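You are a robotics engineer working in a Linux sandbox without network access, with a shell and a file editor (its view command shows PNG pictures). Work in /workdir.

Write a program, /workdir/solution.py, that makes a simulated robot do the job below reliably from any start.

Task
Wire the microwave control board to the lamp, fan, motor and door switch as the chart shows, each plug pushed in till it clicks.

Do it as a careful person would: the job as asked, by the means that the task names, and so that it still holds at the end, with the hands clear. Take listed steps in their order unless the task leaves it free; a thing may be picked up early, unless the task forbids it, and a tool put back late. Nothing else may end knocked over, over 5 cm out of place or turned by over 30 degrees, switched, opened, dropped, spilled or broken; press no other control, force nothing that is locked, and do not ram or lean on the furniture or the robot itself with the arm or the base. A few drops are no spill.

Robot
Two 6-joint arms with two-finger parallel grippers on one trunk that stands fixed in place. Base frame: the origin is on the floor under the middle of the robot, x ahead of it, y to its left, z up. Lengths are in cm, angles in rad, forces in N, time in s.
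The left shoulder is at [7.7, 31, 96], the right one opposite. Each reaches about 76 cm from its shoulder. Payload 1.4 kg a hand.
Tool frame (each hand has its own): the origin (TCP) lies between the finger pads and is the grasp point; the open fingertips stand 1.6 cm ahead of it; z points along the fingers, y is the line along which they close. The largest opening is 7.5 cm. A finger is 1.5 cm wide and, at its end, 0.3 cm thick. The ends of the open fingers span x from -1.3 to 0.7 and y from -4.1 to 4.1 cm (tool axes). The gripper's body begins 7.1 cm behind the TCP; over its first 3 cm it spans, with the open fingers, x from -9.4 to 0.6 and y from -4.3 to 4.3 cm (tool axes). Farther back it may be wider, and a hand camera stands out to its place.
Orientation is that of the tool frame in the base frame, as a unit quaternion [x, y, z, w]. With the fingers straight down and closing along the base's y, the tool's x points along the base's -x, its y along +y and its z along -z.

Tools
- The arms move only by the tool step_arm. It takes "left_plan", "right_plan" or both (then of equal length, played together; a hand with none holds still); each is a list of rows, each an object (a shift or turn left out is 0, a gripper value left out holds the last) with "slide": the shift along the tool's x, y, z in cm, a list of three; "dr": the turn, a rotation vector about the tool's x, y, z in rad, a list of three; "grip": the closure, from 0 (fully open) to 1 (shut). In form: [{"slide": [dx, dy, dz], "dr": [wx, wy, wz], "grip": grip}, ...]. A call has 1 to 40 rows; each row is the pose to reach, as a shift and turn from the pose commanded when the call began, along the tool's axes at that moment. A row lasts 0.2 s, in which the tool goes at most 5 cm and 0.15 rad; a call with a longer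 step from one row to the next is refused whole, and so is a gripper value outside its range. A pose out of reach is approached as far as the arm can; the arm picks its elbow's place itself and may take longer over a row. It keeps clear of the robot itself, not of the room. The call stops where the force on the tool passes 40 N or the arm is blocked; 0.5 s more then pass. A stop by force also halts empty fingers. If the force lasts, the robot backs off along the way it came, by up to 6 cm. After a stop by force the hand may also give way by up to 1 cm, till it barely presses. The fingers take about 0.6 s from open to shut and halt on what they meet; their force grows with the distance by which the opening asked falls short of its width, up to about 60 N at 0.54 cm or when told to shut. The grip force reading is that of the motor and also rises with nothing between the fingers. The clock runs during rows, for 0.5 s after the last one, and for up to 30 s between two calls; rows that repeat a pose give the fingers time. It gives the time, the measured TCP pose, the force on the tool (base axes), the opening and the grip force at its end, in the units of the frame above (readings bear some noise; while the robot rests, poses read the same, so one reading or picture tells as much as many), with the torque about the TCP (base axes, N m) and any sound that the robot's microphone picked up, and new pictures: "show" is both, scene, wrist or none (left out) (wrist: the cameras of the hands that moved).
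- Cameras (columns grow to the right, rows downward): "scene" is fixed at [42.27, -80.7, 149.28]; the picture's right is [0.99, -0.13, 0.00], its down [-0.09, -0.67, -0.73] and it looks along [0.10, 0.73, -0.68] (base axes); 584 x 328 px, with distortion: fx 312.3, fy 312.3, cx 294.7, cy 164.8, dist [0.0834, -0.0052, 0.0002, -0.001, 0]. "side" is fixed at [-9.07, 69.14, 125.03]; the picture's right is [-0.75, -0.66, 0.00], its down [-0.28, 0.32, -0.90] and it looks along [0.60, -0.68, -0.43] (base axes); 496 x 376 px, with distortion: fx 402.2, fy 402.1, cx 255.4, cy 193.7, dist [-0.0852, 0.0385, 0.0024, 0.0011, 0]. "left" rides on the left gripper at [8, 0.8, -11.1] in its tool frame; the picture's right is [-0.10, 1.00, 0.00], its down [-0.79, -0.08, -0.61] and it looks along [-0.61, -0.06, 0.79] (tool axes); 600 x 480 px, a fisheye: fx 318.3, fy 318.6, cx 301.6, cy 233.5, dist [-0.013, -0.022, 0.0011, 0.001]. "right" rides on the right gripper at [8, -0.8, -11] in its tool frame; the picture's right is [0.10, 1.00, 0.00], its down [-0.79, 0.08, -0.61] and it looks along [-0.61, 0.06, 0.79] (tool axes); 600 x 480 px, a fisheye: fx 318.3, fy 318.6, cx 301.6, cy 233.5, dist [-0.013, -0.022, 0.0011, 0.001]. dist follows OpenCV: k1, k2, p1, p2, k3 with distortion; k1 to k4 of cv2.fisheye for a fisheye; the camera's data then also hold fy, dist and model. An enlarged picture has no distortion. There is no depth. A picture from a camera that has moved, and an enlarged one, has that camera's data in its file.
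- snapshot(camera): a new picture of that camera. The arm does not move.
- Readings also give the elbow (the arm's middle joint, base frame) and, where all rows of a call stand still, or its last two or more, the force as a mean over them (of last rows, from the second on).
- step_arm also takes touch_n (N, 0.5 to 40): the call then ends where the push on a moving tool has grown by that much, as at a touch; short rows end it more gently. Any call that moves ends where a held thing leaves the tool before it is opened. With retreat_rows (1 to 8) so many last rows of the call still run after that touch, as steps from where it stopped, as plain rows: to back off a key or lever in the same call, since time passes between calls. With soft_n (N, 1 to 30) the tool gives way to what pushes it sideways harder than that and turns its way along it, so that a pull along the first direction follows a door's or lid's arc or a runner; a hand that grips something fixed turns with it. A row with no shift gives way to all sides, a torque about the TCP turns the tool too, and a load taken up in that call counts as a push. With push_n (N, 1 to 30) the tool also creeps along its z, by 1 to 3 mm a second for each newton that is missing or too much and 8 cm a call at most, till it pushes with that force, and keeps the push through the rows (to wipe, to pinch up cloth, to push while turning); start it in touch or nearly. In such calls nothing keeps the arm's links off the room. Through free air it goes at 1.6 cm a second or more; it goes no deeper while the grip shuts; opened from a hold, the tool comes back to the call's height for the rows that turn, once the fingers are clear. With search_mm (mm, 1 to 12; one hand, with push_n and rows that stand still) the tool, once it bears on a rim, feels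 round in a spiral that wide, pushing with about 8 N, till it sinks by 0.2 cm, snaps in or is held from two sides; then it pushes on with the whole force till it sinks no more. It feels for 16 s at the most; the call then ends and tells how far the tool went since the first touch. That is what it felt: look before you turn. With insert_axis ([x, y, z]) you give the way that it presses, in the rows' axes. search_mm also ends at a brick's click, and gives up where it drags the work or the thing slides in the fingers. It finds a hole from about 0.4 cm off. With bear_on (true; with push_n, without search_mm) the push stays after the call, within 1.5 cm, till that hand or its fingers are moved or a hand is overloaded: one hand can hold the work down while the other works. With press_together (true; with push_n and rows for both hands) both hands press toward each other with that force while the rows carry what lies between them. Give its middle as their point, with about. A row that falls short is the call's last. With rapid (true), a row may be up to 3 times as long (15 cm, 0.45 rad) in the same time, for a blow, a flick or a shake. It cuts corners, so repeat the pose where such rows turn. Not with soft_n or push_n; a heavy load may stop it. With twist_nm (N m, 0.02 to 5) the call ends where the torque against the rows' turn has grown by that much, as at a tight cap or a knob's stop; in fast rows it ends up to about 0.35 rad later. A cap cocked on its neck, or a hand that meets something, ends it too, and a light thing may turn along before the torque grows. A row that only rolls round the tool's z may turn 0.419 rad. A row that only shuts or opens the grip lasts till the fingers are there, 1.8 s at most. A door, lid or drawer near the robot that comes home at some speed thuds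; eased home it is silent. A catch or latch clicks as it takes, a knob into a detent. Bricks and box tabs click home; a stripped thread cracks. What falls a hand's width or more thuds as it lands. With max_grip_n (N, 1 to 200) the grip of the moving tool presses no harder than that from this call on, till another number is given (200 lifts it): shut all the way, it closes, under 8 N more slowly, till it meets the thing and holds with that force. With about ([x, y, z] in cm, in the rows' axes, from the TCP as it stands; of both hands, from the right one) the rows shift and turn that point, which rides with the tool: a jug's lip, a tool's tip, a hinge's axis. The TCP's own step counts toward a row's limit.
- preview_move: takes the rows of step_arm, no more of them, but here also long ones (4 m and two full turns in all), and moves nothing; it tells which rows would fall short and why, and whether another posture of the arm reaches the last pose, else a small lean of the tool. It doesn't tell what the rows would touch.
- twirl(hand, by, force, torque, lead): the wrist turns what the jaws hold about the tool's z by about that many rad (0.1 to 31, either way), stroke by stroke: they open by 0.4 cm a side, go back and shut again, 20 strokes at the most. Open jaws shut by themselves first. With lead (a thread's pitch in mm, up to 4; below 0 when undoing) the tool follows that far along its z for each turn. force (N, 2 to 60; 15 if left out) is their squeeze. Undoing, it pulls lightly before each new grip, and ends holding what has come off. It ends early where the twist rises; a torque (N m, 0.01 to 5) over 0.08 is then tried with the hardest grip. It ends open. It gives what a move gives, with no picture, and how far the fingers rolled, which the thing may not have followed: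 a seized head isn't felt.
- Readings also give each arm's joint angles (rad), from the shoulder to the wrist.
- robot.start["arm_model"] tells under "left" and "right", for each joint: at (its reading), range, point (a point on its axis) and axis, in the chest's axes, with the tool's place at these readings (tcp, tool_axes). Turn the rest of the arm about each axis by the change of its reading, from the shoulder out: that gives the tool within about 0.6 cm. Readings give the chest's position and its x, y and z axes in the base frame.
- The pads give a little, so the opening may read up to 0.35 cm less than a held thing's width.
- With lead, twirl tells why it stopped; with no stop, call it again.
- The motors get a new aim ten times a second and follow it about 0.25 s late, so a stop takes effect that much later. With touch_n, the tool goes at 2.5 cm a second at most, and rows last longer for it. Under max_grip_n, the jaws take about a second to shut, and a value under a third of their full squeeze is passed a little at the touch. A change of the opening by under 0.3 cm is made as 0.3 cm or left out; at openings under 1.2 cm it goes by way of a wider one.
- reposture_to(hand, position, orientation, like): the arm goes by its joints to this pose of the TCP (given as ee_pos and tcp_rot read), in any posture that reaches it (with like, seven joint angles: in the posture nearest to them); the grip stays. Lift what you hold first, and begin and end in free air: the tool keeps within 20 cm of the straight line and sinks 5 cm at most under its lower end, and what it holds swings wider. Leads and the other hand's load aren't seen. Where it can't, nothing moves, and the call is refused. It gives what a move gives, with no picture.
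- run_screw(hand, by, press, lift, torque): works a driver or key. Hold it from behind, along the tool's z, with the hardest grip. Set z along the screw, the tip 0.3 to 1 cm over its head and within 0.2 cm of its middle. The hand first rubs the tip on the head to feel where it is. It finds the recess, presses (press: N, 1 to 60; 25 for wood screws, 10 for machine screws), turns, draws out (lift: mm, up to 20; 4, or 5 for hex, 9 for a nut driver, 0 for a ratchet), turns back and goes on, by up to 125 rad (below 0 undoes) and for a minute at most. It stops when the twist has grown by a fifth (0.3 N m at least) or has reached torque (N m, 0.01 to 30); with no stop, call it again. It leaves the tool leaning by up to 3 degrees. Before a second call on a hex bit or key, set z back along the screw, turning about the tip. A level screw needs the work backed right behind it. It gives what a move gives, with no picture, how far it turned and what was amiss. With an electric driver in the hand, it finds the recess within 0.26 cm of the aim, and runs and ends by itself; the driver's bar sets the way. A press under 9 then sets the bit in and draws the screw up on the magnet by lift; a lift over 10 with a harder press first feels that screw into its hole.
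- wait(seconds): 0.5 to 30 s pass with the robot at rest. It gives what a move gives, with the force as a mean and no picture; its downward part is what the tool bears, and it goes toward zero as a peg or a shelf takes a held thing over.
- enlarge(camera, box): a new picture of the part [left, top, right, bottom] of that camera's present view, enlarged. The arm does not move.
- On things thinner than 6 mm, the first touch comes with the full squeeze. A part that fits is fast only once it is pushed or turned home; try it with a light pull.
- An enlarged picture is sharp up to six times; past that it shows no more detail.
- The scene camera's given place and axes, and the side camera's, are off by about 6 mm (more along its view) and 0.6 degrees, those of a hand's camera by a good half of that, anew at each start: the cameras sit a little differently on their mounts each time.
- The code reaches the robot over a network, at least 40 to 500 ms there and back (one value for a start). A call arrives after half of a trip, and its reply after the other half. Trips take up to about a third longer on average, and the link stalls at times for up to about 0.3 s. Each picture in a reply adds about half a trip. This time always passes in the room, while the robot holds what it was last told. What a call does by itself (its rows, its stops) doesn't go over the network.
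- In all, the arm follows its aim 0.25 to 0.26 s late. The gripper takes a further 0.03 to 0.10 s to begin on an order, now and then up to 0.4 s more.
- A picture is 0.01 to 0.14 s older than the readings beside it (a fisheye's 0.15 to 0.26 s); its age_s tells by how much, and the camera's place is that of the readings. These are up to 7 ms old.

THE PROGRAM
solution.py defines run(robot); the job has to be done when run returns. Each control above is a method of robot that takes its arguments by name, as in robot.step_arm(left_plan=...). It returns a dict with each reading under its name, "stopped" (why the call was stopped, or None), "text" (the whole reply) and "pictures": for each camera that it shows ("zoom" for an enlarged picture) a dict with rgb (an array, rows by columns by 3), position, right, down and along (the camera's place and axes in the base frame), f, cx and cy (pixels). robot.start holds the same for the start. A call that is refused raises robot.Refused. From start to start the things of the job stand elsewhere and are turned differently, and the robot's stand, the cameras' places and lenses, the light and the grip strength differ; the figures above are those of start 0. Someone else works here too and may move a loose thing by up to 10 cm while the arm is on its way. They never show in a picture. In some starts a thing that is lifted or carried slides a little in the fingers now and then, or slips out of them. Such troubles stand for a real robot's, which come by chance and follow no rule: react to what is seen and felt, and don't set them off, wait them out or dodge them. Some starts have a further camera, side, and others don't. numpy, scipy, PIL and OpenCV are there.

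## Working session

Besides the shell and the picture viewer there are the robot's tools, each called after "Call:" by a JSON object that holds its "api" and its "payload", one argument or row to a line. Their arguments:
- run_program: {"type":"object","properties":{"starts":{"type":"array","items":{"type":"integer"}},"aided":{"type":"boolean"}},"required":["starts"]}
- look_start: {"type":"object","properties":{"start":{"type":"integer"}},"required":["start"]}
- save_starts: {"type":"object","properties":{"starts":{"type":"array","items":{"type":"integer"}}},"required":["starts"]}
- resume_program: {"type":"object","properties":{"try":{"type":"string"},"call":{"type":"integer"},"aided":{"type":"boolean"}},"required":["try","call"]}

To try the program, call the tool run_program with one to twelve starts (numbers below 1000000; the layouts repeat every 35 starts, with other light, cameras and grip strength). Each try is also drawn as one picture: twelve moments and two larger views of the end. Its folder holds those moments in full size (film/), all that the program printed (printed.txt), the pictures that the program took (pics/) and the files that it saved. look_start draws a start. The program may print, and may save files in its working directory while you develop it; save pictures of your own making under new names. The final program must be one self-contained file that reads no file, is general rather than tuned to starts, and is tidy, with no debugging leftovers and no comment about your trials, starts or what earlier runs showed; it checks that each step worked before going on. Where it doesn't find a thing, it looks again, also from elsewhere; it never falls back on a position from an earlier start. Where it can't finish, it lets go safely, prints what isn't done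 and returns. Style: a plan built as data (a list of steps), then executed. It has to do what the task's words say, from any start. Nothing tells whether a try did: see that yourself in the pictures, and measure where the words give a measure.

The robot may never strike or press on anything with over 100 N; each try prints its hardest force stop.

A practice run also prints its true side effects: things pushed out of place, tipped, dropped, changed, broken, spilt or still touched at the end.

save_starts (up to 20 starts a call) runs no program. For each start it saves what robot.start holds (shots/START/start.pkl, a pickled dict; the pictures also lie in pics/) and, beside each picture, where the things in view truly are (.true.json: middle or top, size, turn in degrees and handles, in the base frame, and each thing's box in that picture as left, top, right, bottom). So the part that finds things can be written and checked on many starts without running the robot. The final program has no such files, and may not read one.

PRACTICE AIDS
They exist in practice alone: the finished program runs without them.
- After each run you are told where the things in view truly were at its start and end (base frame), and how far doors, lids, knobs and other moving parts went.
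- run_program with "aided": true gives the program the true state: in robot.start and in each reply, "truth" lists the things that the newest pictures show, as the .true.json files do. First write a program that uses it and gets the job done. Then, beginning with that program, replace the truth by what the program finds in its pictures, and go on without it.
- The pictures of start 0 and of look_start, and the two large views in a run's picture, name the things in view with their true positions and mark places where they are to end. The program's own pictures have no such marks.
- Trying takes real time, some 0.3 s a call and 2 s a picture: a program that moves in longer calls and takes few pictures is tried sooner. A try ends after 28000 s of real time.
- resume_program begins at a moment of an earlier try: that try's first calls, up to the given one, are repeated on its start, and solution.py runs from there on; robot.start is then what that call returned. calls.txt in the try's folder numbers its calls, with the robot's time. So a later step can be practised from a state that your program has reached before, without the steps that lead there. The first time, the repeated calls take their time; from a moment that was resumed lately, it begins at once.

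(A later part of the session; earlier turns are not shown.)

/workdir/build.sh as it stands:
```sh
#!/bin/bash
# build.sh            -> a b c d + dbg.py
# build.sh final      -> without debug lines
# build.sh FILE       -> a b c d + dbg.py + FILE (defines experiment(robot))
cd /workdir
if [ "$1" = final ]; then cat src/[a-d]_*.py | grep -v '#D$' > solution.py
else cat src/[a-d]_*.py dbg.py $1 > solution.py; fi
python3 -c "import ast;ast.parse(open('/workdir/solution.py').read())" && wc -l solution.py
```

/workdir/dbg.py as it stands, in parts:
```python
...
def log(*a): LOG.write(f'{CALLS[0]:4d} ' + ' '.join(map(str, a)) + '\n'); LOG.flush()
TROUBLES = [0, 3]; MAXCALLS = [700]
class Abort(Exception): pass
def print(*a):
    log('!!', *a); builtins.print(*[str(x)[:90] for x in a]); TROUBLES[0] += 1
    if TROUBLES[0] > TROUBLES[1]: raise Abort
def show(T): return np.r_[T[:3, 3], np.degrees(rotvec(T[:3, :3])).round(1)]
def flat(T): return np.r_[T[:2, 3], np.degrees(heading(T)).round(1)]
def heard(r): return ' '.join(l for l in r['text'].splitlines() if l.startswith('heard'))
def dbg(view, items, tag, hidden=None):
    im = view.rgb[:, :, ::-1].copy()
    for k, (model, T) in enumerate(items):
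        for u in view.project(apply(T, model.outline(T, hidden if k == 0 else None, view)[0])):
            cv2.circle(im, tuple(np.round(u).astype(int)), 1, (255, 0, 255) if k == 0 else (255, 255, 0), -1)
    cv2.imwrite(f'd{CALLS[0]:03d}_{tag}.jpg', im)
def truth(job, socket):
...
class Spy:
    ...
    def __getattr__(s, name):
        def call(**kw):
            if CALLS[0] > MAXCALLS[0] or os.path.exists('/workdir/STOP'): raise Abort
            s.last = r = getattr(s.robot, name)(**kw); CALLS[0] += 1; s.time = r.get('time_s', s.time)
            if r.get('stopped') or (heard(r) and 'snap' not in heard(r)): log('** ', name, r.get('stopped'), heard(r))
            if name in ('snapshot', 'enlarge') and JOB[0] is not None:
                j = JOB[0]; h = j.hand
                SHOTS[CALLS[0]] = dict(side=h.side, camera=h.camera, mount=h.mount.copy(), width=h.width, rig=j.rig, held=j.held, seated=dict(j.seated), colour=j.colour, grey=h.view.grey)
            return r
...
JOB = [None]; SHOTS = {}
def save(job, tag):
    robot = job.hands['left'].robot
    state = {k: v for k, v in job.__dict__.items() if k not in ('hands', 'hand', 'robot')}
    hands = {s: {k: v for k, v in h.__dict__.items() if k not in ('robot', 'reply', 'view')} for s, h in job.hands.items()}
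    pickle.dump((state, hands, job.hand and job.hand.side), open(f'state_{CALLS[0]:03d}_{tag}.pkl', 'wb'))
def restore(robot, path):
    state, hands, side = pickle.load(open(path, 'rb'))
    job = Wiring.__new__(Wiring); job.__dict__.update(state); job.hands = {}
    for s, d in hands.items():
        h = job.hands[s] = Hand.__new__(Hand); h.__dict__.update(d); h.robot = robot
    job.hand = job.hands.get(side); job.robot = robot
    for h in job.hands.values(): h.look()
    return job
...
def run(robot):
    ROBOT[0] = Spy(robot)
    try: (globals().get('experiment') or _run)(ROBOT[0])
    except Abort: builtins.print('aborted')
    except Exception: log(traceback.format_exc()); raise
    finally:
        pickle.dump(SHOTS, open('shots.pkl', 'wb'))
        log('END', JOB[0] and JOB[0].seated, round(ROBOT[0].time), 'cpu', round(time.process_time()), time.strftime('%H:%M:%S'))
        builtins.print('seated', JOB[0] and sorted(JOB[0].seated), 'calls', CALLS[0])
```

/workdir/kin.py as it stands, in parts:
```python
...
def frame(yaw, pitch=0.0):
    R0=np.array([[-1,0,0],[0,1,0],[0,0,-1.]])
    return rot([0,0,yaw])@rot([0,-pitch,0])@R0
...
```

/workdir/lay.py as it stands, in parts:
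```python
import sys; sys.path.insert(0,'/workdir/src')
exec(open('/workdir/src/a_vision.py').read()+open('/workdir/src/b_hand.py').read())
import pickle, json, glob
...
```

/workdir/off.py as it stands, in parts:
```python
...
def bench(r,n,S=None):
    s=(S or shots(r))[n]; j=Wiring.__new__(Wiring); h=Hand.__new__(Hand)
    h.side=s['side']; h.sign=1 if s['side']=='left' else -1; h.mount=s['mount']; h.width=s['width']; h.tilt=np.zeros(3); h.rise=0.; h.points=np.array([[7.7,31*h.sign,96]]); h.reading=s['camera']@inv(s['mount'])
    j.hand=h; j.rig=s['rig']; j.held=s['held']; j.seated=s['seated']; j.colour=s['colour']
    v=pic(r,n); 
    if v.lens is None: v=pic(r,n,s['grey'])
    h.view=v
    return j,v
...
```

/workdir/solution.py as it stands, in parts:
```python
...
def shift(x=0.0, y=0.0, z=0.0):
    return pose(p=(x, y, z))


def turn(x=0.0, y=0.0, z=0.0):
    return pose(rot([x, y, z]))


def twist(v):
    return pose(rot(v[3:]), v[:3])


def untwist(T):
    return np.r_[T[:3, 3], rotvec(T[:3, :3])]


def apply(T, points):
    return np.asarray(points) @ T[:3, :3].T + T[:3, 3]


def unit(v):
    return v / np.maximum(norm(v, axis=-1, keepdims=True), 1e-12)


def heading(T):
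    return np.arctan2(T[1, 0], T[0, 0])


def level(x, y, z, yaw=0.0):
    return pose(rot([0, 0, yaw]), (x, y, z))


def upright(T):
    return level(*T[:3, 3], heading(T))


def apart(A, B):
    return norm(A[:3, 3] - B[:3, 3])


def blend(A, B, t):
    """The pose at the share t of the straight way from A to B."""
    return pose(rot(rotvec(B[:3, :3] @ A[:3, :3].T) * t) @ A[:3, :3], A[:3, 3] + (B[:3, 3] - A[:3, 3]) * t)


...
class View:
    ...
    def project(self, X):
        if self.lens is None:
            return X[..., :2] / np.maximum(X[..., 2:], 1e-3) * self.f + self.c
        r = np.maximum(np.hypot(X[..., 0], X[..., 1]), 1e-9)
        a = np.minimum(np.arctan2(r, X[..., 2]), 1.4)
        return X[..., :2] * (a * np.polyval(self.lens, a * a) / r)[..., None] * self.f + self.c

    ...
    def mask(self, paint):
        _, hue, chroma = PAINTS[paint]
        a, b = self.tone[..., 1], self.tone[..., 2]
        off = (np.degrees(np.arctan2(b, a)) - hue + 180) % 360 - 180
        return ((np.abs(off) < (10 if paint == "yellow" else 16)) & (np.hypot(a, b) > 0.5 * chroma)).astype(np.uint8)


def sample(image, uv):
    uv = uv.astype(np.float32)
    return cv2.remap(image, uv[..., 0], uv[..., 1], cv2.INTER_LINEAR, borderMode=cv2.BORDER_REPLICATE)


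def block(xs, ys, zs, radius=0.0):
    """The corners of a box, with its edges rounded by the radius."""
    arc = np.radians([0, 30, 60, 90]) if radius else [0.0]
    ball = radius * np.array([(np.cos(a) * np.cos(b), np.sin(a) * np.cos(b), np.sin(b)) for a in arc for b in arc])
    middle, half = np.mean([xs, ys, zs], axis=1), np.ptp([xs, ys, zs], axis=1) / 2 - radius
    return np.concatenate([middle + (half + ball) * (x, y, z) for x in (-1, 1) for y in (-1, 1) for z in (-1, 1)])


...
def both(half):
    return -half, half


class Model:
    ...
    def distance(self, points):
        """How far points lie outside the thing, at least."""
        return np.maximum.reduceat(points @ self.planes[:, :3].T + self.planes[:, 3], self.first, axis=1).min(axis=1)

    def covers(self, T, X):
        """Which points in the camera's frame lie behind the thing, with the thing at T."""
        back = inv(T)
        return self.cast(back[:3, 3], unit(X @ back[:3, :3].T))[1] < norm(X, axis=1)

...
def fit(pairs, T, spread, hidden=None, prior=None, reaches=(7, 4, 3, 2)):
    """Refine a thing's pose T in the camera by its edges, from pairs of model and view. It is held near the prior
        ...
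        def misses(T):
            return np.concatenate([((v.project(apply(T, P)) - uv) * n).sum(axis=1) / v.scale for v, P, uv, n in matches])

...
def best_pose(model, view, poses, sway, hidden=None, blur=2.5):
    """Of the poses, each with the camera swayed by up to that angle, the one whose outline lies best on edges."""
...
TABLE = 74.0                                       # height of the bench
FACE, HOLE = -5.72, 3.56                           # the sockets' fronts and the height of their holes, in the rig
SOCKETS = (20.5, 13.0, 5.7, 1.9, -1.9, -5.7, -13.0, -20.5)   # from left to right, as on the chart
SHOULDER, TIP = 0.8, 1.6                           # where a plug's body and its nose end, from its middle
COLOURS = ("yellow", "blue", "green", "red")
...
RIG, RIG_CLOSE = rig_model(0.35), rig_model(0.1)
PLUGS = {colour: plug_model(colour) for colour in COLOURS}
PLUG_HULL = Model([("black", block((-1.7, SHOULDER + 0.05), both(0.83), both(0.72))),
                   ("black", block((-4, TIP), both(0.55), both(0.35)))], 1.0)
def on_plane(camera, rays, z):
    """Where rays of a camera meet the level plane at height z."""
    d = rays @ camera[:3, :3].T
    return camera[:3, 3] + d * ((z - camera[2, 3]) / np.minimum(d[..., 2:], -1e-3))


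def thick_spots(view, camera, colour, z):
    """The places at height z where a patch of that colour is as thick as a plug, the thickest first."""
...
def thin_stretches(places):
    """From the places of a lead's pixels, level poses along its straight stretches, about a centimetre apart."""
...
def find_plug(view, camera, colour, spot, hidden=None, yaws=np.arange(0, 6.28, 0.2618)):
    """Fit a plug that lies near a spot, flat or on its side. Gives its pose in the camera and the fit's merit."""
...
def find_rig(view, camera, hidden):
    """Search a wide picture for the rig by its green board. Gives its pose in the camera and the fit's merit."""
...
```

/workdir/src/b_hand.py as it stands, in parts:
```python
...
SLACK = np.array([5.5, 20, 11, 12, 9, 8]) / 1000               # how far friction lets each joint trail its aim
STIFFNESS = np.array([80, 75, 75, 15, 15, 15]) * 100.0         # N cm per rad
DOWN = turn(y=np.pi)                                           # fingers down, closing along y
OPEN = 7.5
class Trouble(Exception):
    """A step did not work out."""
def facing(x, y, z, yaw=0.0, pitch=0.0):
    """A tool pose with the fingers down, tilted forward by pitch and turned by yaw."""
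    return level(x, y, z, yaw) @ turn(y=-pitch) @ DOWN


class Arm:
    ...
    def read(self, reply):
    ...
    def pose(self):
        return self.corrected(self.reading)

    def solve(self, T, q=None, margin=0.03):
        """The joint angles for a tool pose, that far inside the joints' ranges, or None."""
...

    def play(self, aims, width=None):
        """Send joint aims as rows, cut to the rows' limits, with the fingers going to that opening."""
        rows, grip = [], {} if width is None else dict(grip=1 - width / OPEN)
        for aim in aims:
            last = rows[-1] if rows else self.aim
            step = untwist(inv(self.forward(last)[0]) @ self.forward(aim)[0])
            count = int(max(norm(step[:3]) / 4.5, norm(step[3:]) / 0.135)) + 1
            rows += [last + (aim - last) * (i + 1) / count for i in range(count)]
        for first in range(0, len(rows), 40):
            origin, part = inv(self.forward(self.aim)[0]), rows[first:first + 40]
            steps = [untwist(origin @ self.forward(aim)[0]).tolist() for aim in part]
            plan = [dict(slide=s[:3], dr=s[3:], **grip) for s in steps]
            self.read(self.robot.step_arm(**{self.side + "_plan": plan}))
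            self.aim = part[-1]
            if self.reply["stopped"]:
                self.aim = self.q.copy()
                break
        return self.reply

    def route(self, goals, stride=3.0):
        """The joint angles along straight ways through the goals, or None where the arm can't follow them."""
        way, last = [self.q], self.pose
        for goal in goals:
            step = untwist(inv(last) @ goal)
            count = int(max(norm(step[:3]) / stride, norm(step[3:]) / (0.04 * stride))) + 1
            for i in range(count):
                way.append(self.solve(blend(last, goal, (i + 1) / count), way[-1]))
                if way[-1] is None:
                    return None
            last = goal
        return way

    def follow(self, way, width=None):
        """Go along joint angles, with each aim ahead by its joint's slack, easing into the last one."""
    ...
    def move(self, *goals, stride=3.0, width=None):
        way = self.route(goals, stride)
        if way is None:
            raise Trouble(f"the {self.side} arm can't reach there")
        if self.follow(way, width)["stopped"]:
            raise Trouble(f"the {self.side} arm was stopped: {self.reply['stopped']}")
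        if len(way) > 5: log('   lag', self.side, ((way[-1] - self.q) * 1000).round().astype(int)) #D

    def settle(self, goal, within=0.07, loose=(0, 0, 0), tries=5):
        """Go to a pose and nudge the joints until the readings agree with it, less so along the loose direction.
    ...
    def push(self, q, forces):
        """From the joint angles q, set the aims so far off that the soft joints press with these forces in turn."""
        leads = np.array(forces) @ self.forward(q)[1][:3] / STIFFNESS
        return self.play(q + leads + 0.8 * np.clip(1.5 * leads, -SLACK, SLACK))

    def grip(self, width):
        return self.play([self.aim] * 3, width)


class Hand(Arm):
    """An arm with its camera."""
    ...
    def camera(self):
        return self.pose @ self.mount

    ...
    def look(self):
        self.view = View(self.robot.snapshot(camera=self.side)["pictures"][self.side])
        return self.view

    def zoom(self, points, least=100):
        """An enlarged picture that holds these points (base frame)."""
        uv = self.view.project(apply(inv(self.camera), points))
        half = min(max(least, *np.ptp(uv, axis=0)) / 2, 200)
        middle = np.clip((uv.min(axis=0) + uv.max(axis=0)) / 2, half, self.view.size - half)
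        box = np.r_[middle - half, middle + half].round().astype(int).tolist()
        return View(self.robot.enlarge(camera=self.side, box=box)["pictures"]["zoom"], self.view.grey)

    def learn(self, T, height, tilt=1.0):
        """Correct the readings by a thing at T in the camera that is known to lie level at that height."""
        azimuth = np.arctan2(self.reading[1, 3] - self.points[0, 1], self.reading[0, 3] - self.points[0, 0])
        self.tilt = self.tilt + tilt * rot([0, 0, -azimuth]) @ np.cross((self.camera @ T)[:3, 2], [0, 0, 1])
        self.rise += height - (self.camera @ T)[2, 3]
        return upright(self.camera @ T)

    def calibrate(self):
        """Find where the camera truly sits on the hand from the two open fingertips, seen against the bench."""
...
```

View /workdir/m.png

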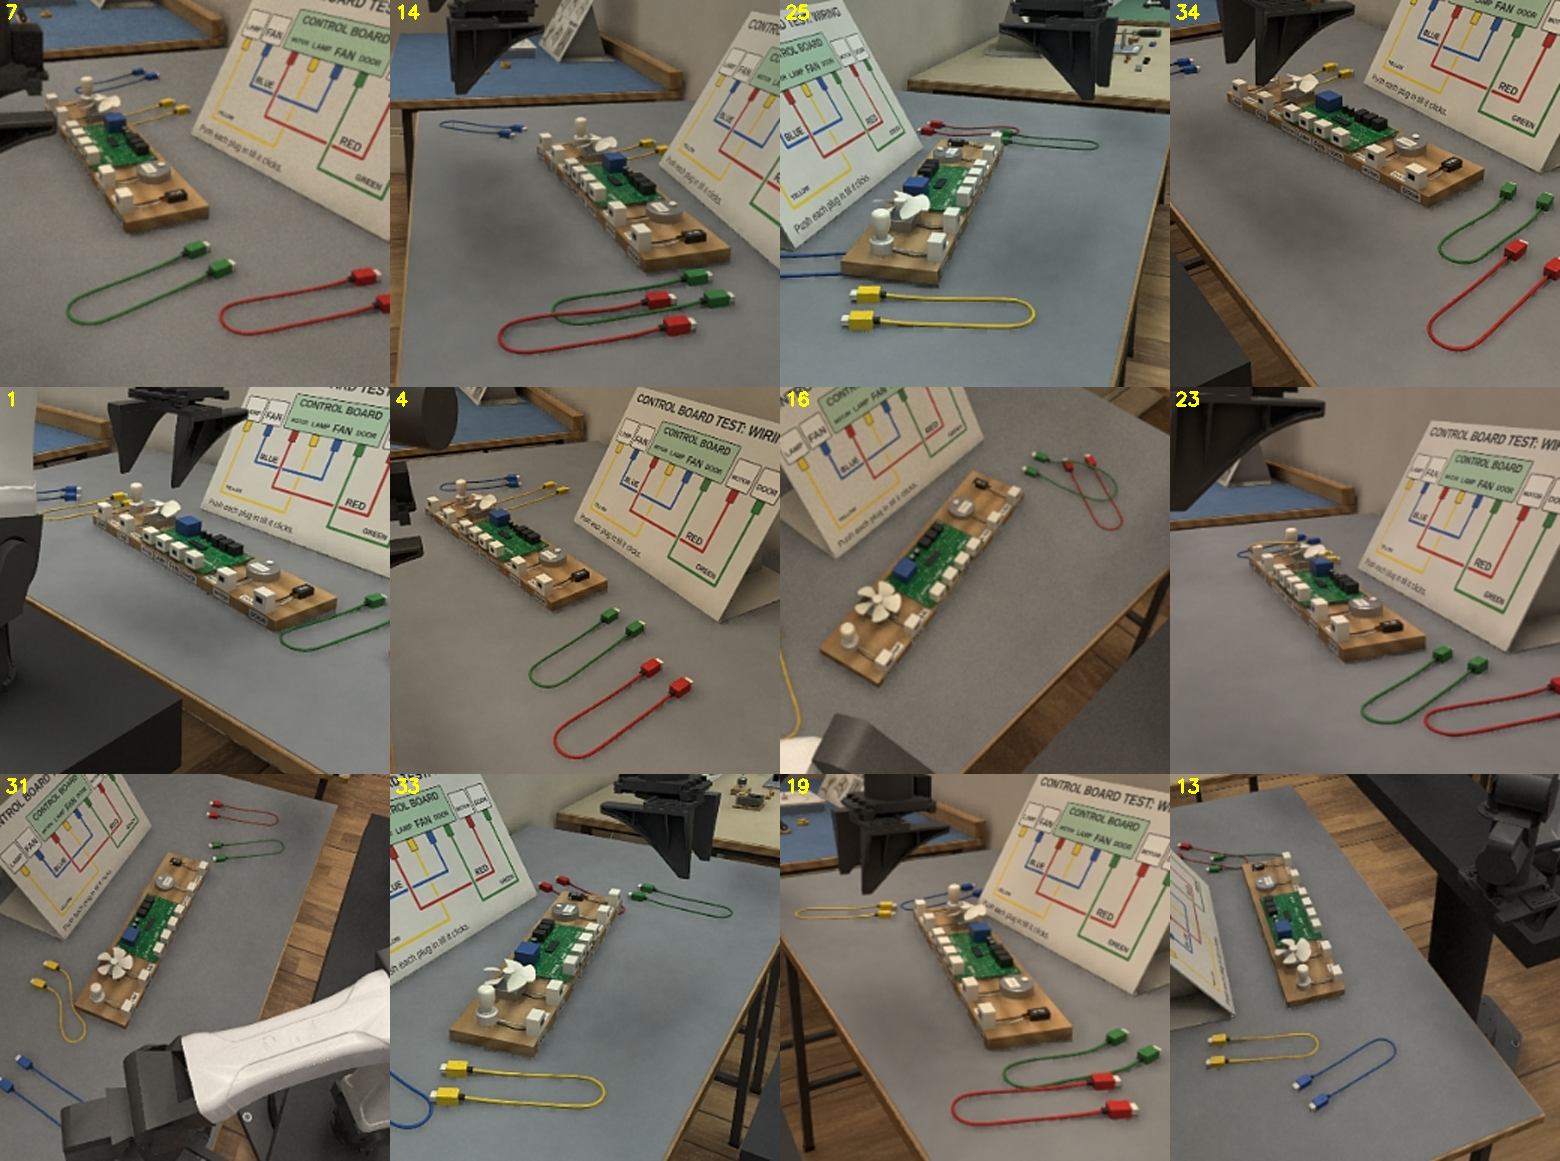

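```bash
cd /workdir && mkdir -p old/v1 && cp src/* old/v1/ && python3 - <<'E'
import re
p='src/b_hand.py'; s=open(p).read()
s=s.replace("STIFFNESS = np.array([80, 75, 75, 15, 15, 15]) * 100.0         # N cm per rad","STIFFNESS = np.array([80, 75, 75, 15, 12.5, 15]) * 100.0       # N cm per rad")
s=s.replace('''    def play(self, aims, width=None):''','''    def nearest(self, T, q):
        """The joint angles for a pose, or for one a little nearer to the shoulder where it is out of reach."""
        inward = unit((self.points[0] - T[:3, 3]) * (1, 1, 0))
        for back in (0, 0.4, 1, 2, 3.5):
            found = self.solve(shift(*back * inward) @ T, q)
            if found is not None:
                return found
        raise Trouble(f"the {self.side} arm can't reach there")

    def play(self, aims, width=None):''')
s=s.replace('''"""The joint angles along straight ways through the goals, or None where the arm can't follow them."""''','''"""The joint angles along straight ways through the goals."""''')
s=s.replace('''                way.append(self.solve(blend(last, goal, (i + 1) / count), way[-1]))
                if way[-1] is None:
                    return None
''','''                way.append(self.nearest(blend(last, goal, (i + 1) / count), way[-1]))
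''')
s=s.replace('''        way = self.route(goals, stride)
        if way is None:
            raise Trouble(f"the {self.side} arm can't reach there")
        if self.follow(way, width)["stopped"]:''','''        if self.follow(self.route(goals, stride), width)["stopped"]:''')
s=s.replace('''        if len(way) > 5: log('   lag', self.side, ((way[-1] - self.q) * 1000).round().astype(int)) #D
''','')
open(p,'w').write(s)
E
cat > src/c_job.py <<'E'


# ---------------------------------------------------------------- looking

LYING = TABLE + 0.655                              # height of the middle of a plug on the bench
HOME = 0.75                                        # how deep a plug's nose goes into its socket


def around(plug, margin=0.0):
    """The corners of a box round a plug."""
    return apply(plug, block((-2.9 - margin, 2.3 + margin), both(1.5 + margin), both(1)))


class Bench:
    """What the hand at work has seen of the rig and the harnesses."""

    def __init__(self, robot):
        self.hands = {side: Hand(robot, side) for side in ("left", "right")}
        self.hand = None                           # the hand at work
        self.rig = None
        self.colour = None                         # of the harness being worked on
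        self.held = None                           # the pose of its plug in the tool frame
        self.filled = {}                           # the colour of the plug that stands in each socket
        self.spots = np.zeros((0, 3))              # where loose plugs of any colour lie
        self.leads = {}                            # points along the lead of each colour

    def mouth(self, socket):
        """The pose of a plug whose nose just touches that socket."""
        return self.rig @ shift(FACE - TIP, SOCKETS[socket], HOLE)

    def hidden(self, X):
        """Which points in the camera's frame lie behind the gripper, the held plug or one in a socket."""
        plugs = [inv(self.hand.camera) @ self.mouth(socket) @ shift(HOME) for socket in self.filled]
        plugs += [] if self.held is None else [inv(self.hand.mount) @ self.held]
        return np.any([self.hand.hidden(X), *(PLUG_HULL.covers(T, X) for T in plugs)], axis=0)

    def in_the_open(self, places):
        """Which places are on the bench, with nothing known between them and the camera."""
        back = inv(self.hand.camera)
        X = apply(back, places)
        return ((places[:, 0] > 26) & (places[:, 0] < 82) & (np.abs(places[:, 1]) < 66)
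                & ~self.hidden(X) & ~RIG.covers(back @ self.rig, X))

    def see_rig(self):
        """Take a picture and find the rig in it afresh. Tells whether it was seen."""
        hand, found = self.hand, (None, 0.0)
        view = hand.look()
        if self.rig is not None:
            T = best_pose(RIG, view, [inv(hand.camera) @ self.rig], 0.08, self.hidden)[0]
            found = fit([(RIG, view)], T, (2, 2, 2, 0.1, 0.1, 0.1), self.hidden, reaches=(7, 5, 4, 3, 2))
        first = found[1] #D
        if found[1] < 0.6:
            found = max(found, find_rig(view, hand.camera, self.hidden), key=lambda item: item[1])
        if found[1] < 0.45 or (hand.camera @ found[0])[2, 2] < 0.98:
            log('  no rig', round(first, 2), round(found[1], 2)) #D
            return False
        self.rig = hand.learn(found[0], TABLE)
        log('  rig', flat(self.rig), round(first, 2), round(found[1], 2), np.degrees(hand.tilt[:2]), round(hand.rise, 2)) #D
        return True

    def spots_of(self, colour):
        spots = np.reshape(thick_spots(self.hand.view, self.hand.camera, colour, LYING), (-1, 3))
        return spots[self.in_the_open(spots)]

    def see_lead(self, view, colour):
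        """The places on the bench of the pixels of that colour."""
        v, u = np.nonzero(view.mask(colour))
        places = on_plane(self.hand.camera, view.ray(np.c_[u, v][::1 + len(u) // 8000]), TABLE + 0.2)
        return places[self.in_the_open(places)]

    def see_plugs(self):
        """The poses of the harness's plugs that lie on the bench in the newest picture."""
        hand, plugs = self.hand, []
        self.spots = np.concatenate([self.spots_of(colour) for colour in COLOURS])
        self.leads = {colour: self.see_lead(hand.view, colour)[::3] for colour in COLOURS}
        for spot in self.spots_of(self.colour)[:4]:
            view = hand.zoom(around(level(*spot)))
            T, merit = find_plug(view, hand.camera, self.colour, spot, hand.hidden)
            log('  spot', spot, round(merit, 2), show(hand.camera @ T) if merit else '') #D
            if merit > 0.5:
                plug = pose((hand.camera @ T)[:3, :3], on_plane(hand.camera, unit(T[:3, 3]), LYING))
                if all(apart(plug, other) > 1.2 for other in plugs):
                    plugs.append(plug)
            if len(plugs) == 2 - list(self.filled.values()).count(self.colour):
                break
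        return plugs

    def see_plug(self, view, plug, sway, spread):
        """Fit a plug near that pose in an enlarged picture. Gives its pose in the camera and the fit's merit."""
        hand, model = self.hand, PLUGS[self.colour]
        T = best_pose(model, view, [inv(hand.camera) @ plug], sway, hand.hidden, 8)[0]
        return fit([(model, view)], T, spread, hand.hidden)

    def see_held(self, view, fresh=False):
        """Find how the plug lies in the fingers: as before, unless the picture clearly shows otherwise."""
        hand = self.hand
        T, merit = fit([(PLUGS[self.colour], view)], inv(hand.mount) @ self.held, [0.02] * 3 + [0.001] * 3, hand.hidden,
                       reaches=(3, 2))
        moved = self.see_plug(view, hand.pose @ self.held, 0.04, (0.3, 0.3, 0.3, 0.02, 0.05, 0.02))
        self.merit = f'{merit:.2f}/{moved[1]:.2f}' #D
        if moved[1] > merit + (0 if fresh else 0.12):
            T, merit = moved
        if merit < 0.6: dbg(view, [(PLUGS[self.colour], T)], 'plug', hand.hidden) #D
        if merit < 0.35 or hand.width < 1.0:
            raise Trouble("the plug is not well between the fingers")
        self.held = hand.mount @ T

    def zoom_socket(self, socket, plug):
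        return self.hand.zoom(np.r_[around(plug), apply(self.mouth(socket), [[3, -2, 1], [3, 2, 1]])])

    def refine_rig(self, view):
        """Fit the rig to the newest wide picture and to an enlarged one together."""
        hand = self.hand
        T, merit = fit([(RIG, hand.view), (RIG_CLOSE, view)], inv(hand.camera) @ self.rig, (2, 2, 2, 0.1, 0.1, 0.1),
                       self.hidden, reaches=(3, 2, 2))
        self.rig = hand.learn(T, TABLE)
        self.rig_merit = merit #D

    def nose(self, socket):
        """The held plug's nose against the middle of that socket's front: depth, aside and up, then its turn."""
        return untwist(shift(-TIP) @ inv(self.mouth(socket)) @ self.hand.pose @ self.held @ shift(TIP))

    def see_nose(self, socket, known=None):
        """See the held plug and the socket in one enlarged picture. Their range comes from a wide picture as well,
        or from knowing that one coordinate of the nose is zero: x when it touches, z when it is in the hole."""
        hand = self.hand
        if known is None and not self.see_rig():
            raise Trouble("the rig is out of sight")
        view = self.zoom_socket(socket, hand.pose @ self.held)
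        self.see_held(view)
        if known is None:
            self.refine_rig(view)
            free, merit = self.nose(socket), self.rig_merit #D
        else:
            T = best_pose(RIG_CLOSE, view, [inv(hand.camera) @ self.rig], 0.04, self.hidden, 6)[0]
            T, merit = fit([(RIG_CLOSE, view)], T, (0.3, 0.3, 0.3, 0.002, 0.002, 0.002), self.hidden)
            if merit < 0.4:
                return self.see_nose(socket)
            self.rig = hand.learn(T, TABLE, 0)
            free = self.nose(socket) #D
            ray = np.array([TIP, 0, 0]) - (inv(self.mouth(socket)) @ hand.camera)[:3, 3]
            self.rig = hand.learn(T @ shift(*ray * self.nose(socket)[known] / ray[known]), TABLE, 0)
        dbg(view, [(RIG_CLOSE, inv(hand.camera) @ self.rig), (PLUGS[self.colour], inv(hand.mount) @ self.held)], 'sock', self.hidden) #D
        log('  nose', known, show(twist(self.nose(socket))), round(free[0], 2), round(merit, 2), self.merit, 'held', show(hold(self.pitch) @ self.held)[[0, 2, 4]], truth(self, socket)) #D
        return self.nose(socket)

    def see_socket(self, socket):
        """How deep a plug of the harness stands in that socket: None if there is none, nan if it can't be told."""
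        hand, plug = self.hand, self.mouth(socket) @ shift(HOME - 0.2)
        view = self.zoom_socket(socket, plug)
        body = np.stack(np.meshgrid(np.arange(-1.2, 0.5, 0.2), (-0.4, 0, 0.4), 0.6), axis=-1).reshape(-1, 3)
        painted = sample(view.mask(self.colour), view.project(apply(inv(hand.camera) @ plug, body))[None]).mean()
        if painted < 0.4:
            log('  socket', socket, 'empty', round(painted, 2), truth(self, socket)) #D
            return None
        self.refine_rig(view)
        plug = self.mouth(socket) @ shift(HOME - 0.2)
        T, merit = self.see_plug(view, plug, 0.03, (0.3, 0.3, 0.3, 0.01, 0.01, 0.01))
        depth, aside, _ = apply(inv(self.mouth(socket)), on_plane(hand.camera, unit(T[:3, 3]), TABLE + HOLE))
        dbg(view, [(RIG_CLOSE, inv(hand.camera) @ self.rig), (PLUGS[self.colour], T)], 'seat', self.hidden) #D
        log('  socket', socket, round(depth, 2), round(aside, 2), 'painted', round(painted, 2), 'merit', round(merit, 2), round(self.rig_merit, 2), truth(self, socket)) #D
        return depth if merit > 0.35 and abs(aside) < 0.3 and depth < HOME + 0.35 else np.nan


# ---------------------------------------------------------------- handling

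# Places for a hand on its own side, as (x, y, z, yaw, pitch).
PARK = (28, 45, 97, 0, 0)
RIG_LOOKOUTS = ((40, 12, 93, 0, 0.45), (42, 4, 98, 0, 0.35), (38, 20, 97, -0.3, 0.4), (36, 8, 90, 0, 0.5))
LOOKOUTS = ((44, 34, 97, 0, 0.35), (36, 24, 95, 0, 0), (50, 44, 95, 0.1, 0.5), (38, 4, 95, 0, 0.1),
            (52, 24, 95, -0.1, 0.3), (36, 48, 95, 0, 0))

PITCHES = (0.44, 0.52, 0.6, 0.68)                  # forward tilts of the fingers, the best first
CARRY = TABLE + HOLE + 2.7                         # a plug is carried at least this high
GAPE = 3.2                                         # the opening with which the fingers come down round a plug
FLAT = 1.3                                         # the opening reads more on a plug's width, less on its height
PULSES = (25, 28, 31, 31, 34, 34, 37, 40)          # N


def hold(pitch):
    """The tool's pose in the frame of a plug, with the fingertips on the ribs of its body."""
    return shift(-0.85, 0, -0.3) @ turn(y=-pitch) @ DOWN @ shift(-0.65, 0, -1.6)


def pinch(pitch):
    """The tool's pose in the frame of a stretch of lead, with the fingertips on the bench."""
    return shift(0.85, 0, 0.1) @ hold(pitch)


def other_side(side):
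    return "right" if side == "left" else "left"


def hand_balls(sign):
    """The fingers, the gripper's body and the camera as balls (x, y, z, radius) in the tool frame."""
    finger = ((0.25, 0.15, 1.2, 0.4), (0, 0.3, 0, 0.6), (-1, 0.3, 0, 0.5), (-0.3, 0.7, -2.5, 1.1), (-3, 0.7, -2.5, 1),
              (-1, 1.2, -5, 1.7), (-5, 1.2, -5, 1.7), (-1, 1, -9, 2.4), (-7, 1, -9, 2.4))
    return np.array([(x, side * (GAPE / 2 + y), z, r) for side in (-1, 1) for x, y, z, r in finger]
                    + [(0.25, 0, 1.2, 0.4), (8.8, 0.9 * sign, -12.1, 2.3), (5, 0, -12.1, 1), (0, 0, -15, 4.5), (0, 0, -22, 4.5)])


def gap(points, others):
    """The least distance between two sets of points."""
    return norm(np.reshape(points, (-1, 1, 3)) - np.reshape(others, (-1, 3)), axis=2).min(initial=99)


class Wiring(Bench):
    """The steps of the job."""

    def __init__(self, robot):
        super().__init__(robot)
        self.faults = (Trouble, robot.Refused)
        self.found = {}                            # on which side and how far from the sockets each harness lay
        self.tried, self.clicked = set(), set()    # the sockets that a plug was set on, and those where it clicked

    def use(self, hand):
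        if self.hand not in (None, hand):
            self.park()
        self.hand = hand

    def go(self, x, y, z, yaw, pitch):
        """Take the open hand to a place on its own side, well above the bench."""
        hand = self.hand
        rise = [shift(z=86 - hand.pose[2, 3]) @ hand.pose] if hand.pose[2, 3] < 83 else []
        hand.move(*rise, facing(x, y * hand.sign, z, yaw * hand.sign, pitch), stride=4.0, width=OPEN)

    def park(self):
        self.go(*PARK)

    def prepare(self, side):
        """Calibrate a hand's camera on its fingertips and its readings on the rig."""
        self.use(self.hands[side])
        for y in (14, 24, 6):
            self.go(34, y, 85, 0, 0)
            self.hand.look()
            if self.hand.calibrate():
                break
        self.seek_rig()

    def seek_rig(self):
        for lookout in RIG_LOOKOUTS:
            self.go(*lookout)
            if self.see_rig():
                return
        raise Trouble(f"the {self.hand.side} hand doesn't find the rig")

    def look_over(self, side):
        """Note where the harnesses lie on that side."""
        self.use(self.hands[side])
        self.go(*LOOKOUTS[0])
        self.see_rig()
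        for colour in COLOURS:
            spots = apply(inv(self.rig), self.spots_of(colour)[:2])
            if len(spots) and (spots[0, 1] * self.hand.sign > 0 or colour not in self.found):
                x, y, _ = spots.mean(axis=0)
                self.found[colour] = ("left" if y > 0 else "right", abs(y) + 0.4 * x)

    # -------- choosing

    def reaches(self, hand, tool):
        q = hand.solve(tool, margin=0.1)
        return q is not None and q[2] > 0.5

    def clear(self, hand, tool, own=None):
        """Whether the hand at this pose keeps off the rig and off all plugs but its own."""
        balls = hand_balls(hand.sign)
        centres, radii = apply(tool, balls[:, :3]), balls[:, 3]
        plugs = [spot for spot in self.spots if own is None or norm(spot - own[:3, 3]) > 1.4]
        plugs += [(self.mouth(socket) @ shift(x))[:3, 3] for socket in self.filled for x in (0, -2)]
        return ((RIG.distance(apply(inv(self.rig), centres)) - radii).min() > 0.4
                and all((norm(centres - plug, axis=1) - radii).min() > 0.9 for plug in plugs))

    def serves(self, hand, pitch, socket):
        return self.reaches(hand, self.mouth(socket) @ shift(1.5) @ hold(pitch))

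    def other_leads(self):
        return np.concatenate([points for colour, points in self.leads.items() if colour != self.colour])

    def ways_on(self, plugs, socket):
        """The ways to go on, as (cost, step, plug, hand, pitch): plug it in, move it first, or draw it by its lead."""
        ways = []
        for plug in plugs:
            far = apart(plug, self.mouth(socket)) / 200
            ways.append((2.4 + far, "drag", plug, None, None))
            for hand in self.hands.values():
                for pitch in PITCHES:
                    tool = upright(plug) @ hold(pitch)
                    if self.clear(hand, tool, plug) and self.reaches(hand, tool):
                        cost = pitch + far - hand.sign * plug[1, 3] / 1000
                        ways.append((cost + 1, "move", plug, hand, pitch))
                        if abs(plug[2, 2]) > 0.7 and self.serves(hand, pitch, socket):
                            ways.append((cost, "insert", plug, hand, pitch))
        return ways

    def pinch_for(self, stretches, plug):
        """A hand, a pose on the lead near the plug and a pitch with which the lead can be pinched."""
        others, sockets = self.other_leads(), [self.mouth(socket)[:3, 3] for socket in self.filled]
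        options = [(abs(apart(stretch, plug) - 6) + 8 * abs(yaw) + 10 * pitch - 3 * min(gap(stretch[:3, 3], others), 2.5)
                    - min(gap(stretch[:3, 3], sockets), 14), stretch @ turn(z=yaw), pitch)
                   for stretch in stretches for yaw in (0, -0.3, 0.3, -0.6, 0.6) for pitch in (0.3, *PITCHES)]
        for _, place, pitch in sorted(options, key=lambda option: option[0]):
            hand = self.hands["left" if place[1, 3] > 0 else "right"]
            if self.clear(hand, place @ pinch(pitch)) and self.reaches(hand, shift(1) @ place @ pinch(pitch)):
                return hand, place, pitch
        raise Trouble("the lead is out of reach")

    def free_place(self, plug, socket, tail, grasps):
        """A clear place on the bench for the plug, with room for that much lead behind it, from which it can be put
        into the socket; and the first of the grasps with which the hand at work gets there."""
        others = self.other_leads()
        anchors = [self.mouth(k) for k, colour in self.filled.items() if colour == self.colour]
        options = []
        for x in np.arange(35 + tail, 62, 2.0):
            for y in np.arange(-50, 51, 2.0):
                place = level(x, y, LYING, heading(self.rig))
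                line = apply(place, [[along, 0, 0] for along in np.linspace(2, -tail, 6)])
                if RIG.distance(apply(inv(self.rig), line)).min() > 4 and all(apart(place, a) < 24 for a in anchors):
                    room = min(gap(line[:3], others), 4)
                    options.append((apart(place, plug) + apart(place, self.mouth(socket)) - 4 * room, place))
        for _, place in sorted(options, key=lambda option: option[0]):
            tool = place @ shift(2) @ hold(PITCHES[1])
            if any(self.serves(hand, PITCHES[1], socket) and self.clear(hand, tool, plug) and self.reaches(hand, tool)
                   for hand in self.hands.values()):
                for grasp in grasps:
                    if self.clear(self.hand, place @ grasp, plug) and self.reaches(self.hand, place @ grasp):
                        return place, grasp
        raise Trouble("there is no free place for the plug")

    # -------- moving plugs

    def survey(self, side):
        """Look for the harness's loose plugs from one place after another."""
        for name, lookout in [(name, lookout) for name in (side, other_side(side)) for lookout in LOOKOUTS]:
            self.use(self.hands[name])
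            self.go(*lookout)
            self.see_rig()
            plugs = self.see_plugs()
            if plugs:
                return plugs
        raise Trouble("no loose plug is in sight")

    def pick(self, plug, pitch):
        """Come down on a plug by sight and close the fingers on it."""
        hand = self.hand
        self.pitch = pitch #D
        hand.move(shift(z=9) @ upright(plug) @ hold(pitch), width=GAPE)
        for up, sway in ((4, 0.1), (1.2, 0.05), (0, 0.04), (0, 0.04), (0, 0.04)):
            hand.settle(shift(z=up) @ upright(plug) @ hold(pitch), 0.3 if up else 0.12)
            view = hand.zoom(around(plug, 10 * sway - 0.2))
            T, merit = self.see_plug(view, plug, sway, (1, 1, 1, 0.03, 0.03, 0.1))
            if merit < 0.7: dbg(view, [(PLUGS[self.colour], T)], 'plug', hand.hidden) #D
            if merit < 0.45:
                raise Trouble("the plug isn't where it was")
            hand.learn(T, plug[2, 3], 0)
            plug = hand.camera @ T
            miss = hold(pitch) @ inv(hand.pose) @ upright(plug)
            log('  down', up, flat(plug), show(inv(upright(plug)) @ plug)[3:5], 'miss', show(miss), round(merit, 2), hand.nudges) #D
            if not up and (np.abs(miss[:3, 3]) < (0.25, 0.4, 0.17)).all():
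                break
        hand.grip(0)
        self.held = shift(y=-(inv(hand.pose) @ plug)[1, 3]) @ inv(hand.pose) @ upright(plug)
        log('  gripped', hand.width) #D
        if not 1.0 < hand.width < 1.75:
            raise Trouble("the fingers didn't close on the plug")

    def way_round(self, start, end, height):
        """Poses at that height that lead from over the start round the rig's corner to over the end."""
        a, b = inv(self.rig) @ start, inv(self.rig) @ end
        out = np.sign(a[1, 3]) * max(abs(a[1, 3]), 30)
        corners = [(9, out)] if a[0, 3] > 9 and abs(a[1, 3]) < 30 else []
        if a[0, 3] > FACE - 3 and abs(b[1, 3]) < 27:
            corners += [(FACE - 5, out)]
        way = [start, *(self.rig @ shift(x, y) for x, y in corners), end]
        return [shift(z=height - T[2, 3]) @ T for T in way]

    def carry(self, goal):
        """Take the held plug round the rig to over a pose, high enough to pass the plugs that are in."""
        hand = self.hand
        lifted, *way = self.way_round(upright(hand.pose @ self.held), goal, CARRY)
        if self.colour in self.filled.values():
            way = [shift(z=4) @ T for T in (blend(lifted, way[0], 0.3), *way)] + way[-1:]
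        hand.move(*(plug @ inv(self.held) for plug in [lifted, *way]))

    def let_go(self):
        hand = self.hand
        hand.play([hand.q] * 2)
        hand.grip(2.6)
        self.held = None
        hand.move(hand.pose @ shift(z=-2), shift(z=4) @ hand.pose @ shift(z=-2), stride=1.5)

    def lay(self, plug, socket, pitch, rolls):
        """Put the held plug down at a better place. One that lay on its side is tipped over as well."""
        hand = self.hand
        grasps = [shift(z=0.1 + 0.55 * abs(roll)) @ turn(x=roll) @ hold(pitch) for roll in (rolls if hand.width < FLAT else [0])]
        place, grasp = self.free_place(plug, socket, 3, grasps)
        log('  lay', flat(place), show(grasp @ inv(hold(pitch)))) #D
        self.carry(place)
        hand.move(shift(z=3) @ place @ grasp)
        hand.settle(place @ grasp, 0.25)
        self.let_go()

    def drag(self, plug, socket):
        """Pinch the lead near a plug that can't be picked up, and draw the plug to a better place."""
        view = self.hand.zoom(around(plug @ shift(-6), 7))
        stretches = [T for T in thin_stretches(self.see_lead(view, self.colour)) if apart(T, plug) < 19]
        hand, place, pitch = self.pinch_for(stretches, plug)
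        self.use(hand)
        tail = min(apart(place, plug), 14)
        goal, _ = self.free_place(plug, socket, tail, [shift(-tail) @ pinch(pitch)])
        log('  drag', hand.side, flat(place), pitch, 'to', flat(goal), round(tail, 1)) #D
        hand.move(shift(z=9) @ place @ pinch(pitch), width=2.4)
        for up in (3.5, 1.2):
            hand.settle(shift(z=up) @ place @ pinch(pitch), 0.25)
            stretches = thin_stretches(self.see_lead(hand.zoom(around(place, 1)), self.colour))
            nearest = min(stretches, key=lambda stretch: apart(stretch, place), default=None)
            if nearest is None or apart(nearest, place) > 2:
                raise Trouble("the lead isn't where it was")
            place = level(*(nearest @ shift((inv(nearest) @ place)[0, 3]))[:3, 3], heading(place))
            log('  lead', up, flat(place)) #D
        hand.move(shift(z=-0.7) @ place @ pinch(pitch), stride=0.7)
        hand.grip(0)
        log('  pinched', hand.width, show(inv(place @ pinch(pitch)) @ hand.pose), hand.force) #D
        if hand.width > 0.6:
            raise Trouble("the fingers caught more than the lead")
        way = self.way_round(place, goal @ shift(6 - tail), TABLE + 1.7) + [shift(z=1.05) @ goal @ shift(-tail)]
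        hand.move(*(stretch @ pinch(pitch) for stretch in way), stride=1.5)
        log('  dragged', hand.width, show(inv(way[-1] @ pinch(pitch)) @ hand.pose), hand.force); hand.look() #D
        self.let_go()

    # -------- plugging in

    def press_home(self, socket):
        """Push the plug in by short, ever firmer pulses, keeping it square, till it clicks. Bearing down keeps the
        rig from sliding. Tells whether the nose stands in the hole."""
        hand, clicks, lean = self.hand, self.hand.clicks, np.zeros(3)
        for forward in PULSES:
            depth, _, _, *slant = self.nose(socket)
            lean = np.clip(lean - 0.5 * np.array(slant), -0.06, 0.06)
            square = self.mouth(socket) @ shift(TIP + depth) @ turn(*lean) @ shift(-TIP)
            force = forward * (self.rig[:3, 0] - (0, 0, 0.35 + abs(SOCKETS[socket]) / 70))
            reply = \
            hand.push(hand.nearest(square @ inv(self.held), hand.q), [0.6 * force, force, force, 0.6 * force, 6 * self.rig[:3, 0]])
            log('  pulse', forward, np.degrees(lean).round(1), reply['stopped'] or '', heard(reply), show(twist(self.nose(socket)))) #D
            if hand.clicks > clicks:
                self.clicked.add(socket)
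                return True
            depth, aside = self.see_nose(socket, 2)[:2]
            if not -0.2 < depth < HOME + 0.35 or abs(aside) > 0.2:
                return False
        return True

    def set_on(self, socket, offset):
        """Set the nose on the socket and slide it toward the hole. Gives by how much it still misses."""
        hand, axis = self.hand, self.rig[:3, 0]
        hand.settle(self.mouth(socket) @ shift(-0.2, *offset) @ inv(self.held), 0.07, axis)
        log(' peck', offset, hand.nudges, self.nose(socket)[:3]) #D
        hand.push(hand.q, [force * axis for force in (1, 1, 2, 2, 4, 4)])
        first = miss = self.see_nose(socket, 0)[1:3] - (0, 0.04)
        for _ in range(2):
            if norm(miss) > 0.45:
                break
            toward = self.rig[:3, 1:3] @ -miss / max(norm(miss), 0.15)
            hand.push(hand.q, [f * axis + side * toward for f, side in ((7, 1), (10, 2), (10, 3.5), (10, 5), (12, 5), (12, 2), (5, 0))])
            log(' slide', miss) #D
            miss = self.see_nose(socket, 0)[1:3] - (0, 0.07)
            if (np.abs(miss) < 0.12).all():
                break
        return first, miss

    def insert(self, socket, pitch):
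        """Bring the held plug to the socket, set it on till it is seen to stand in the hole, and push it home."""
        hand, offset = self.hand, np.zeros(2)
        hand.move(shift(z=2) @ hand.pose)
        self.see_held(hand.zoom(around(hand.pose @ self.held)), fresh=True)
        log('  held', show(hold(pitch) @ self.held), hand.width, self.merit) #D
        self.carry(self.mouth(socket) @ shift(-4.5))
        for gap in (1.3, 0.5):
            self.see_nose(socket)
            slid = untwist(hold(pitch) @ self.held)
            if slid[0] < -0.45 or norm(slid[:3]) > 0.8 or abs(slid[4]) > 0.25:
                raise Trouble("the plug has slid in the fingers")
            hand.settle(self.mouth(socket) @ shift(-gap) @ inv(self.held), 0.2 * gap, self.rig[:3, 0])
        self.see_nose(socket)
        self.tried.add(socket)
        for _ in range(8):
            first, miss = self.set_on(socket, offset)
            if (np.abs(miss) < 0.12).all() and self.press_home(socket):
                return self.let_go()
            hand.push(hand.q, [2 * self.rig[:3, 0], np.zeros(3)])
            hand.move(self.mouth(socket) @ shift(-0.6, *offset) @ inv(self.held), stride=0.4)
            offset = np.clip(offset - 0.4 * first, -0.3, 0.3)
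        raise Trouble("the plug doesn't find the hole")

    def push_again(self, socket, depth):
        """Take a fresh hold of a plug that stands half in, and push it home."""
        hands = sorted(self.hands.values(), key=lambda hand: hand is not self.hand)
        grasps = [(hand, pitch) for pitch in PITCHES for hand in hands if self.serves(hand, pitch, socket)]
        if not grasps:
            raise Trouble("the socket is out of reach")
        self.use(grasps[0][0])
        self.pick(self.mouth(socket) @ shift(depth), grasps[0][1])
        try:
            self.see_nose(socket)
            self.press_home(socket)
        finally:
            self.let_go()

    def inspect(self, socket):
        """Look how deep a plug of the harness stands in the socket, if need be from several sides."""
        x, y, _ = self.mouth(socket)[:3, 3]
        if self.hand.sign * y < -12:
            self.use(self.hands[other_side(self.hand.side)])
        self.filled[socket], depth = self.colour, np.nan
        for back, aside, z in ((6, 0, 86), (3, 4, 88), (8, -4, 85), (0, 0, 90)):
            self.go(x - back, y * self.hand.sign + aside, z, 0, 0.3)
            if self.see_rig():
                depth = self.see_socket(socket)
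                if depth is None:
                    del self.filled[socket]
                    self.clicked.discard(socket)
                if depth is None or not np.isnan(depth):
                    return depth
        if socket not in self.clicked:
            raise Trouble("the socket can't be seen well")
        return HOME

    def fetch(self, socket, side, failed):
        """Find the harness's loose plugs and take the best way on, shunning those that failed on them before."""
        def cost(way):
            alike = [old for old in failed if old[1] == way[1] and apart(old[2], way[2]) < 1.5]
            return way[0] + sum(0.45 + 0.2 * (old[3:] == way[3:]) for old in alike)

        way = min(self.ways_on(self.survey(side), socket), key=cost)
        _, step, plug, hand, pitch = way
        log(' take', step, hand and hand.side, flat(plug), show(inv(upright(plug)) @ plug)[3:5], pitch) #D
        failed.append(way)
        if step == "drag":
            return self.drag(plug, socket)
        self.use(hand)
        self.pick(plug, pitch)
        if step == "insert" and hand.width > FLAT:
            return self.insert(socket, pitch)
        self.lay(plug, socket, pitch, np.roll([0.96, -0.96], len(failed)))

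    def recover(self):
        """Put down what the hand still holds, and raise it."""
        hand = self.hand
        try:
            if self.held is not None and hand.width > 0.9:
                plug = hand.pose @ self.held
                if plug[2, 3] > LYING + 1:
                    plug = plug @ shift(-3)
                    hand.move(plug @ inv(self.held), level(*plug[:2, 3], LYING + 0.2, heading(plug)) @ inv(self.held), stride=1.5)
        except self.faults as fault:
            print("while putting the plug down:", fault)
        try:
            if hand.pose[2, 3] < 84 or hand.width < 2:
                self.let_go()
        except self.faults as fault:
            print("while letting go:", fault)
        self.held = None

    def connect(self, colour, socket, side):
        """See to it that a plug of that colour is home in that socket."""
        self.colour, failed = colour, []
        for _ in range(14):
            try:
                depth = self.inspect(socket) if socket in self.tried else None
                if depth is None:
                    self.tried.discard(socket)
                    self.fetch(socket, side, failed)
                elif depth < HOME - (0.3 if socket in self.clicked else 0.1):
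                    self.push_again(socket, depth)
                else:
                    return
            except self.faults as fault:
                print(f"{colour} plug: {fault}")
                self.recover()
        raise Trouble(f"the {colour} plug is not home in socket {socket + 1} from the left")
E
cat > src/d_plan.py <<'E'


# ---------------------------------------------------------------- the plan

# Each harness on the chart, with the socket of its part and its socket on the board.
CHART = dict(yellow=(0, 3), blue=(1, 4), red=(6, 2), green=(7, 5))
SURVEY = [(name, dict(side=side)) for side in ("right", "left") for name in ("prepare", "look_over")]


def wiring_plan(job):
    """The steps that wire the board and then go over every socket once more. The side whose hand has the longer
    way goes first, while the bench in front of the rig is free, and on each side the nearer harness."""
    first = "right" if job.rig[1, 3] > 0 else "left"
    found = {colour: job.found.get(colour, ("left" if CHART[colour][0] < 4 else "right", 99)) for colour in CHART}
    order = sorted(CHART, key=lambda colour: (found[colour][0] != first, found[colour][1]))
    wiring = [("connect", dict(colour=colour, socket=socket, side=found[colour][0]))
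              for colour in order for socket in CHART[colour]]
    going_over = sorted(wiring, key=lambda step: step[1]["socket"], reverse=first == "left")
    return wiring + going_over + [("park", {})]


def execute(job, steps):
    for name, arguments in steps:
        try:
            getattr(job, name)(**arguments)
        except job.faults as fault:
            print("not done:", fault)


def run(robot):
    job = Wiring(robot)
    execute(job, SURVEY)
    execute(job, wiring_plan(job))
E
sed -i 's/seated=dict(j.seated)/filled=dict(j.filled)/; s/JOB\[0\].seated/JOB[0].filled/g' dbg.py
sed -i "s/j.seated=s\['seated'\]/j.filled=s.get('filled',s.get('seated'))/" off.py
python3 - <<'E'
p='/workdir/dbg.py'; s=open(p).read()
s=s.replace("TROUBLES = [0, 3]; MAXCALLS = [700]","TROUBLES = [0, 5]; MAXCALLS = [750]")
s=s.replace("state = {k: v for k, v in job.__dict__.items() if k not in ('hands', 'hand', 'robot')}","state = {k: v for k, v in job.__dict__.items() if k not in ('hands', 'hand', 'robot', 'faults')}")
s=s.replace("job.hand = job.hands.get(side); job.robot = robot","job.hand = job.hands.get(side); job.robot = robot; job.faults = (Trouble, robot.Refused); JOB[0] = job")
s=s.replace("""return f"TRUE {flat(R)} {min(pl, key=norm) if pl else ''}\"""","""return f"TRUE {min(pl, key=norm) if pl else ''}\"""")
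s=s.replace("def print(*a):\n    log('!!', *a); builtins.print(*[str(x)[:90] for x in a]); TROUBLES[0] += 1","def print(*a):\n    log('!!', *a); TROUBLES[0] += 1")
s=s.replace("builtins.print('seated', JOB[0] and sorted(JOB[0].filled), 'calls', CALLS[0])","builtins.print('in', JOB[0] and len(JOB[0].filled), 'calls', CALLS[0], 'troubles', TROUBLES[0])")
open(p,'w').write(s)
E
./build.sh && python3 -m pyflakes solution.py 2>/dev/null | head
```

```text
1329 solution.py
```

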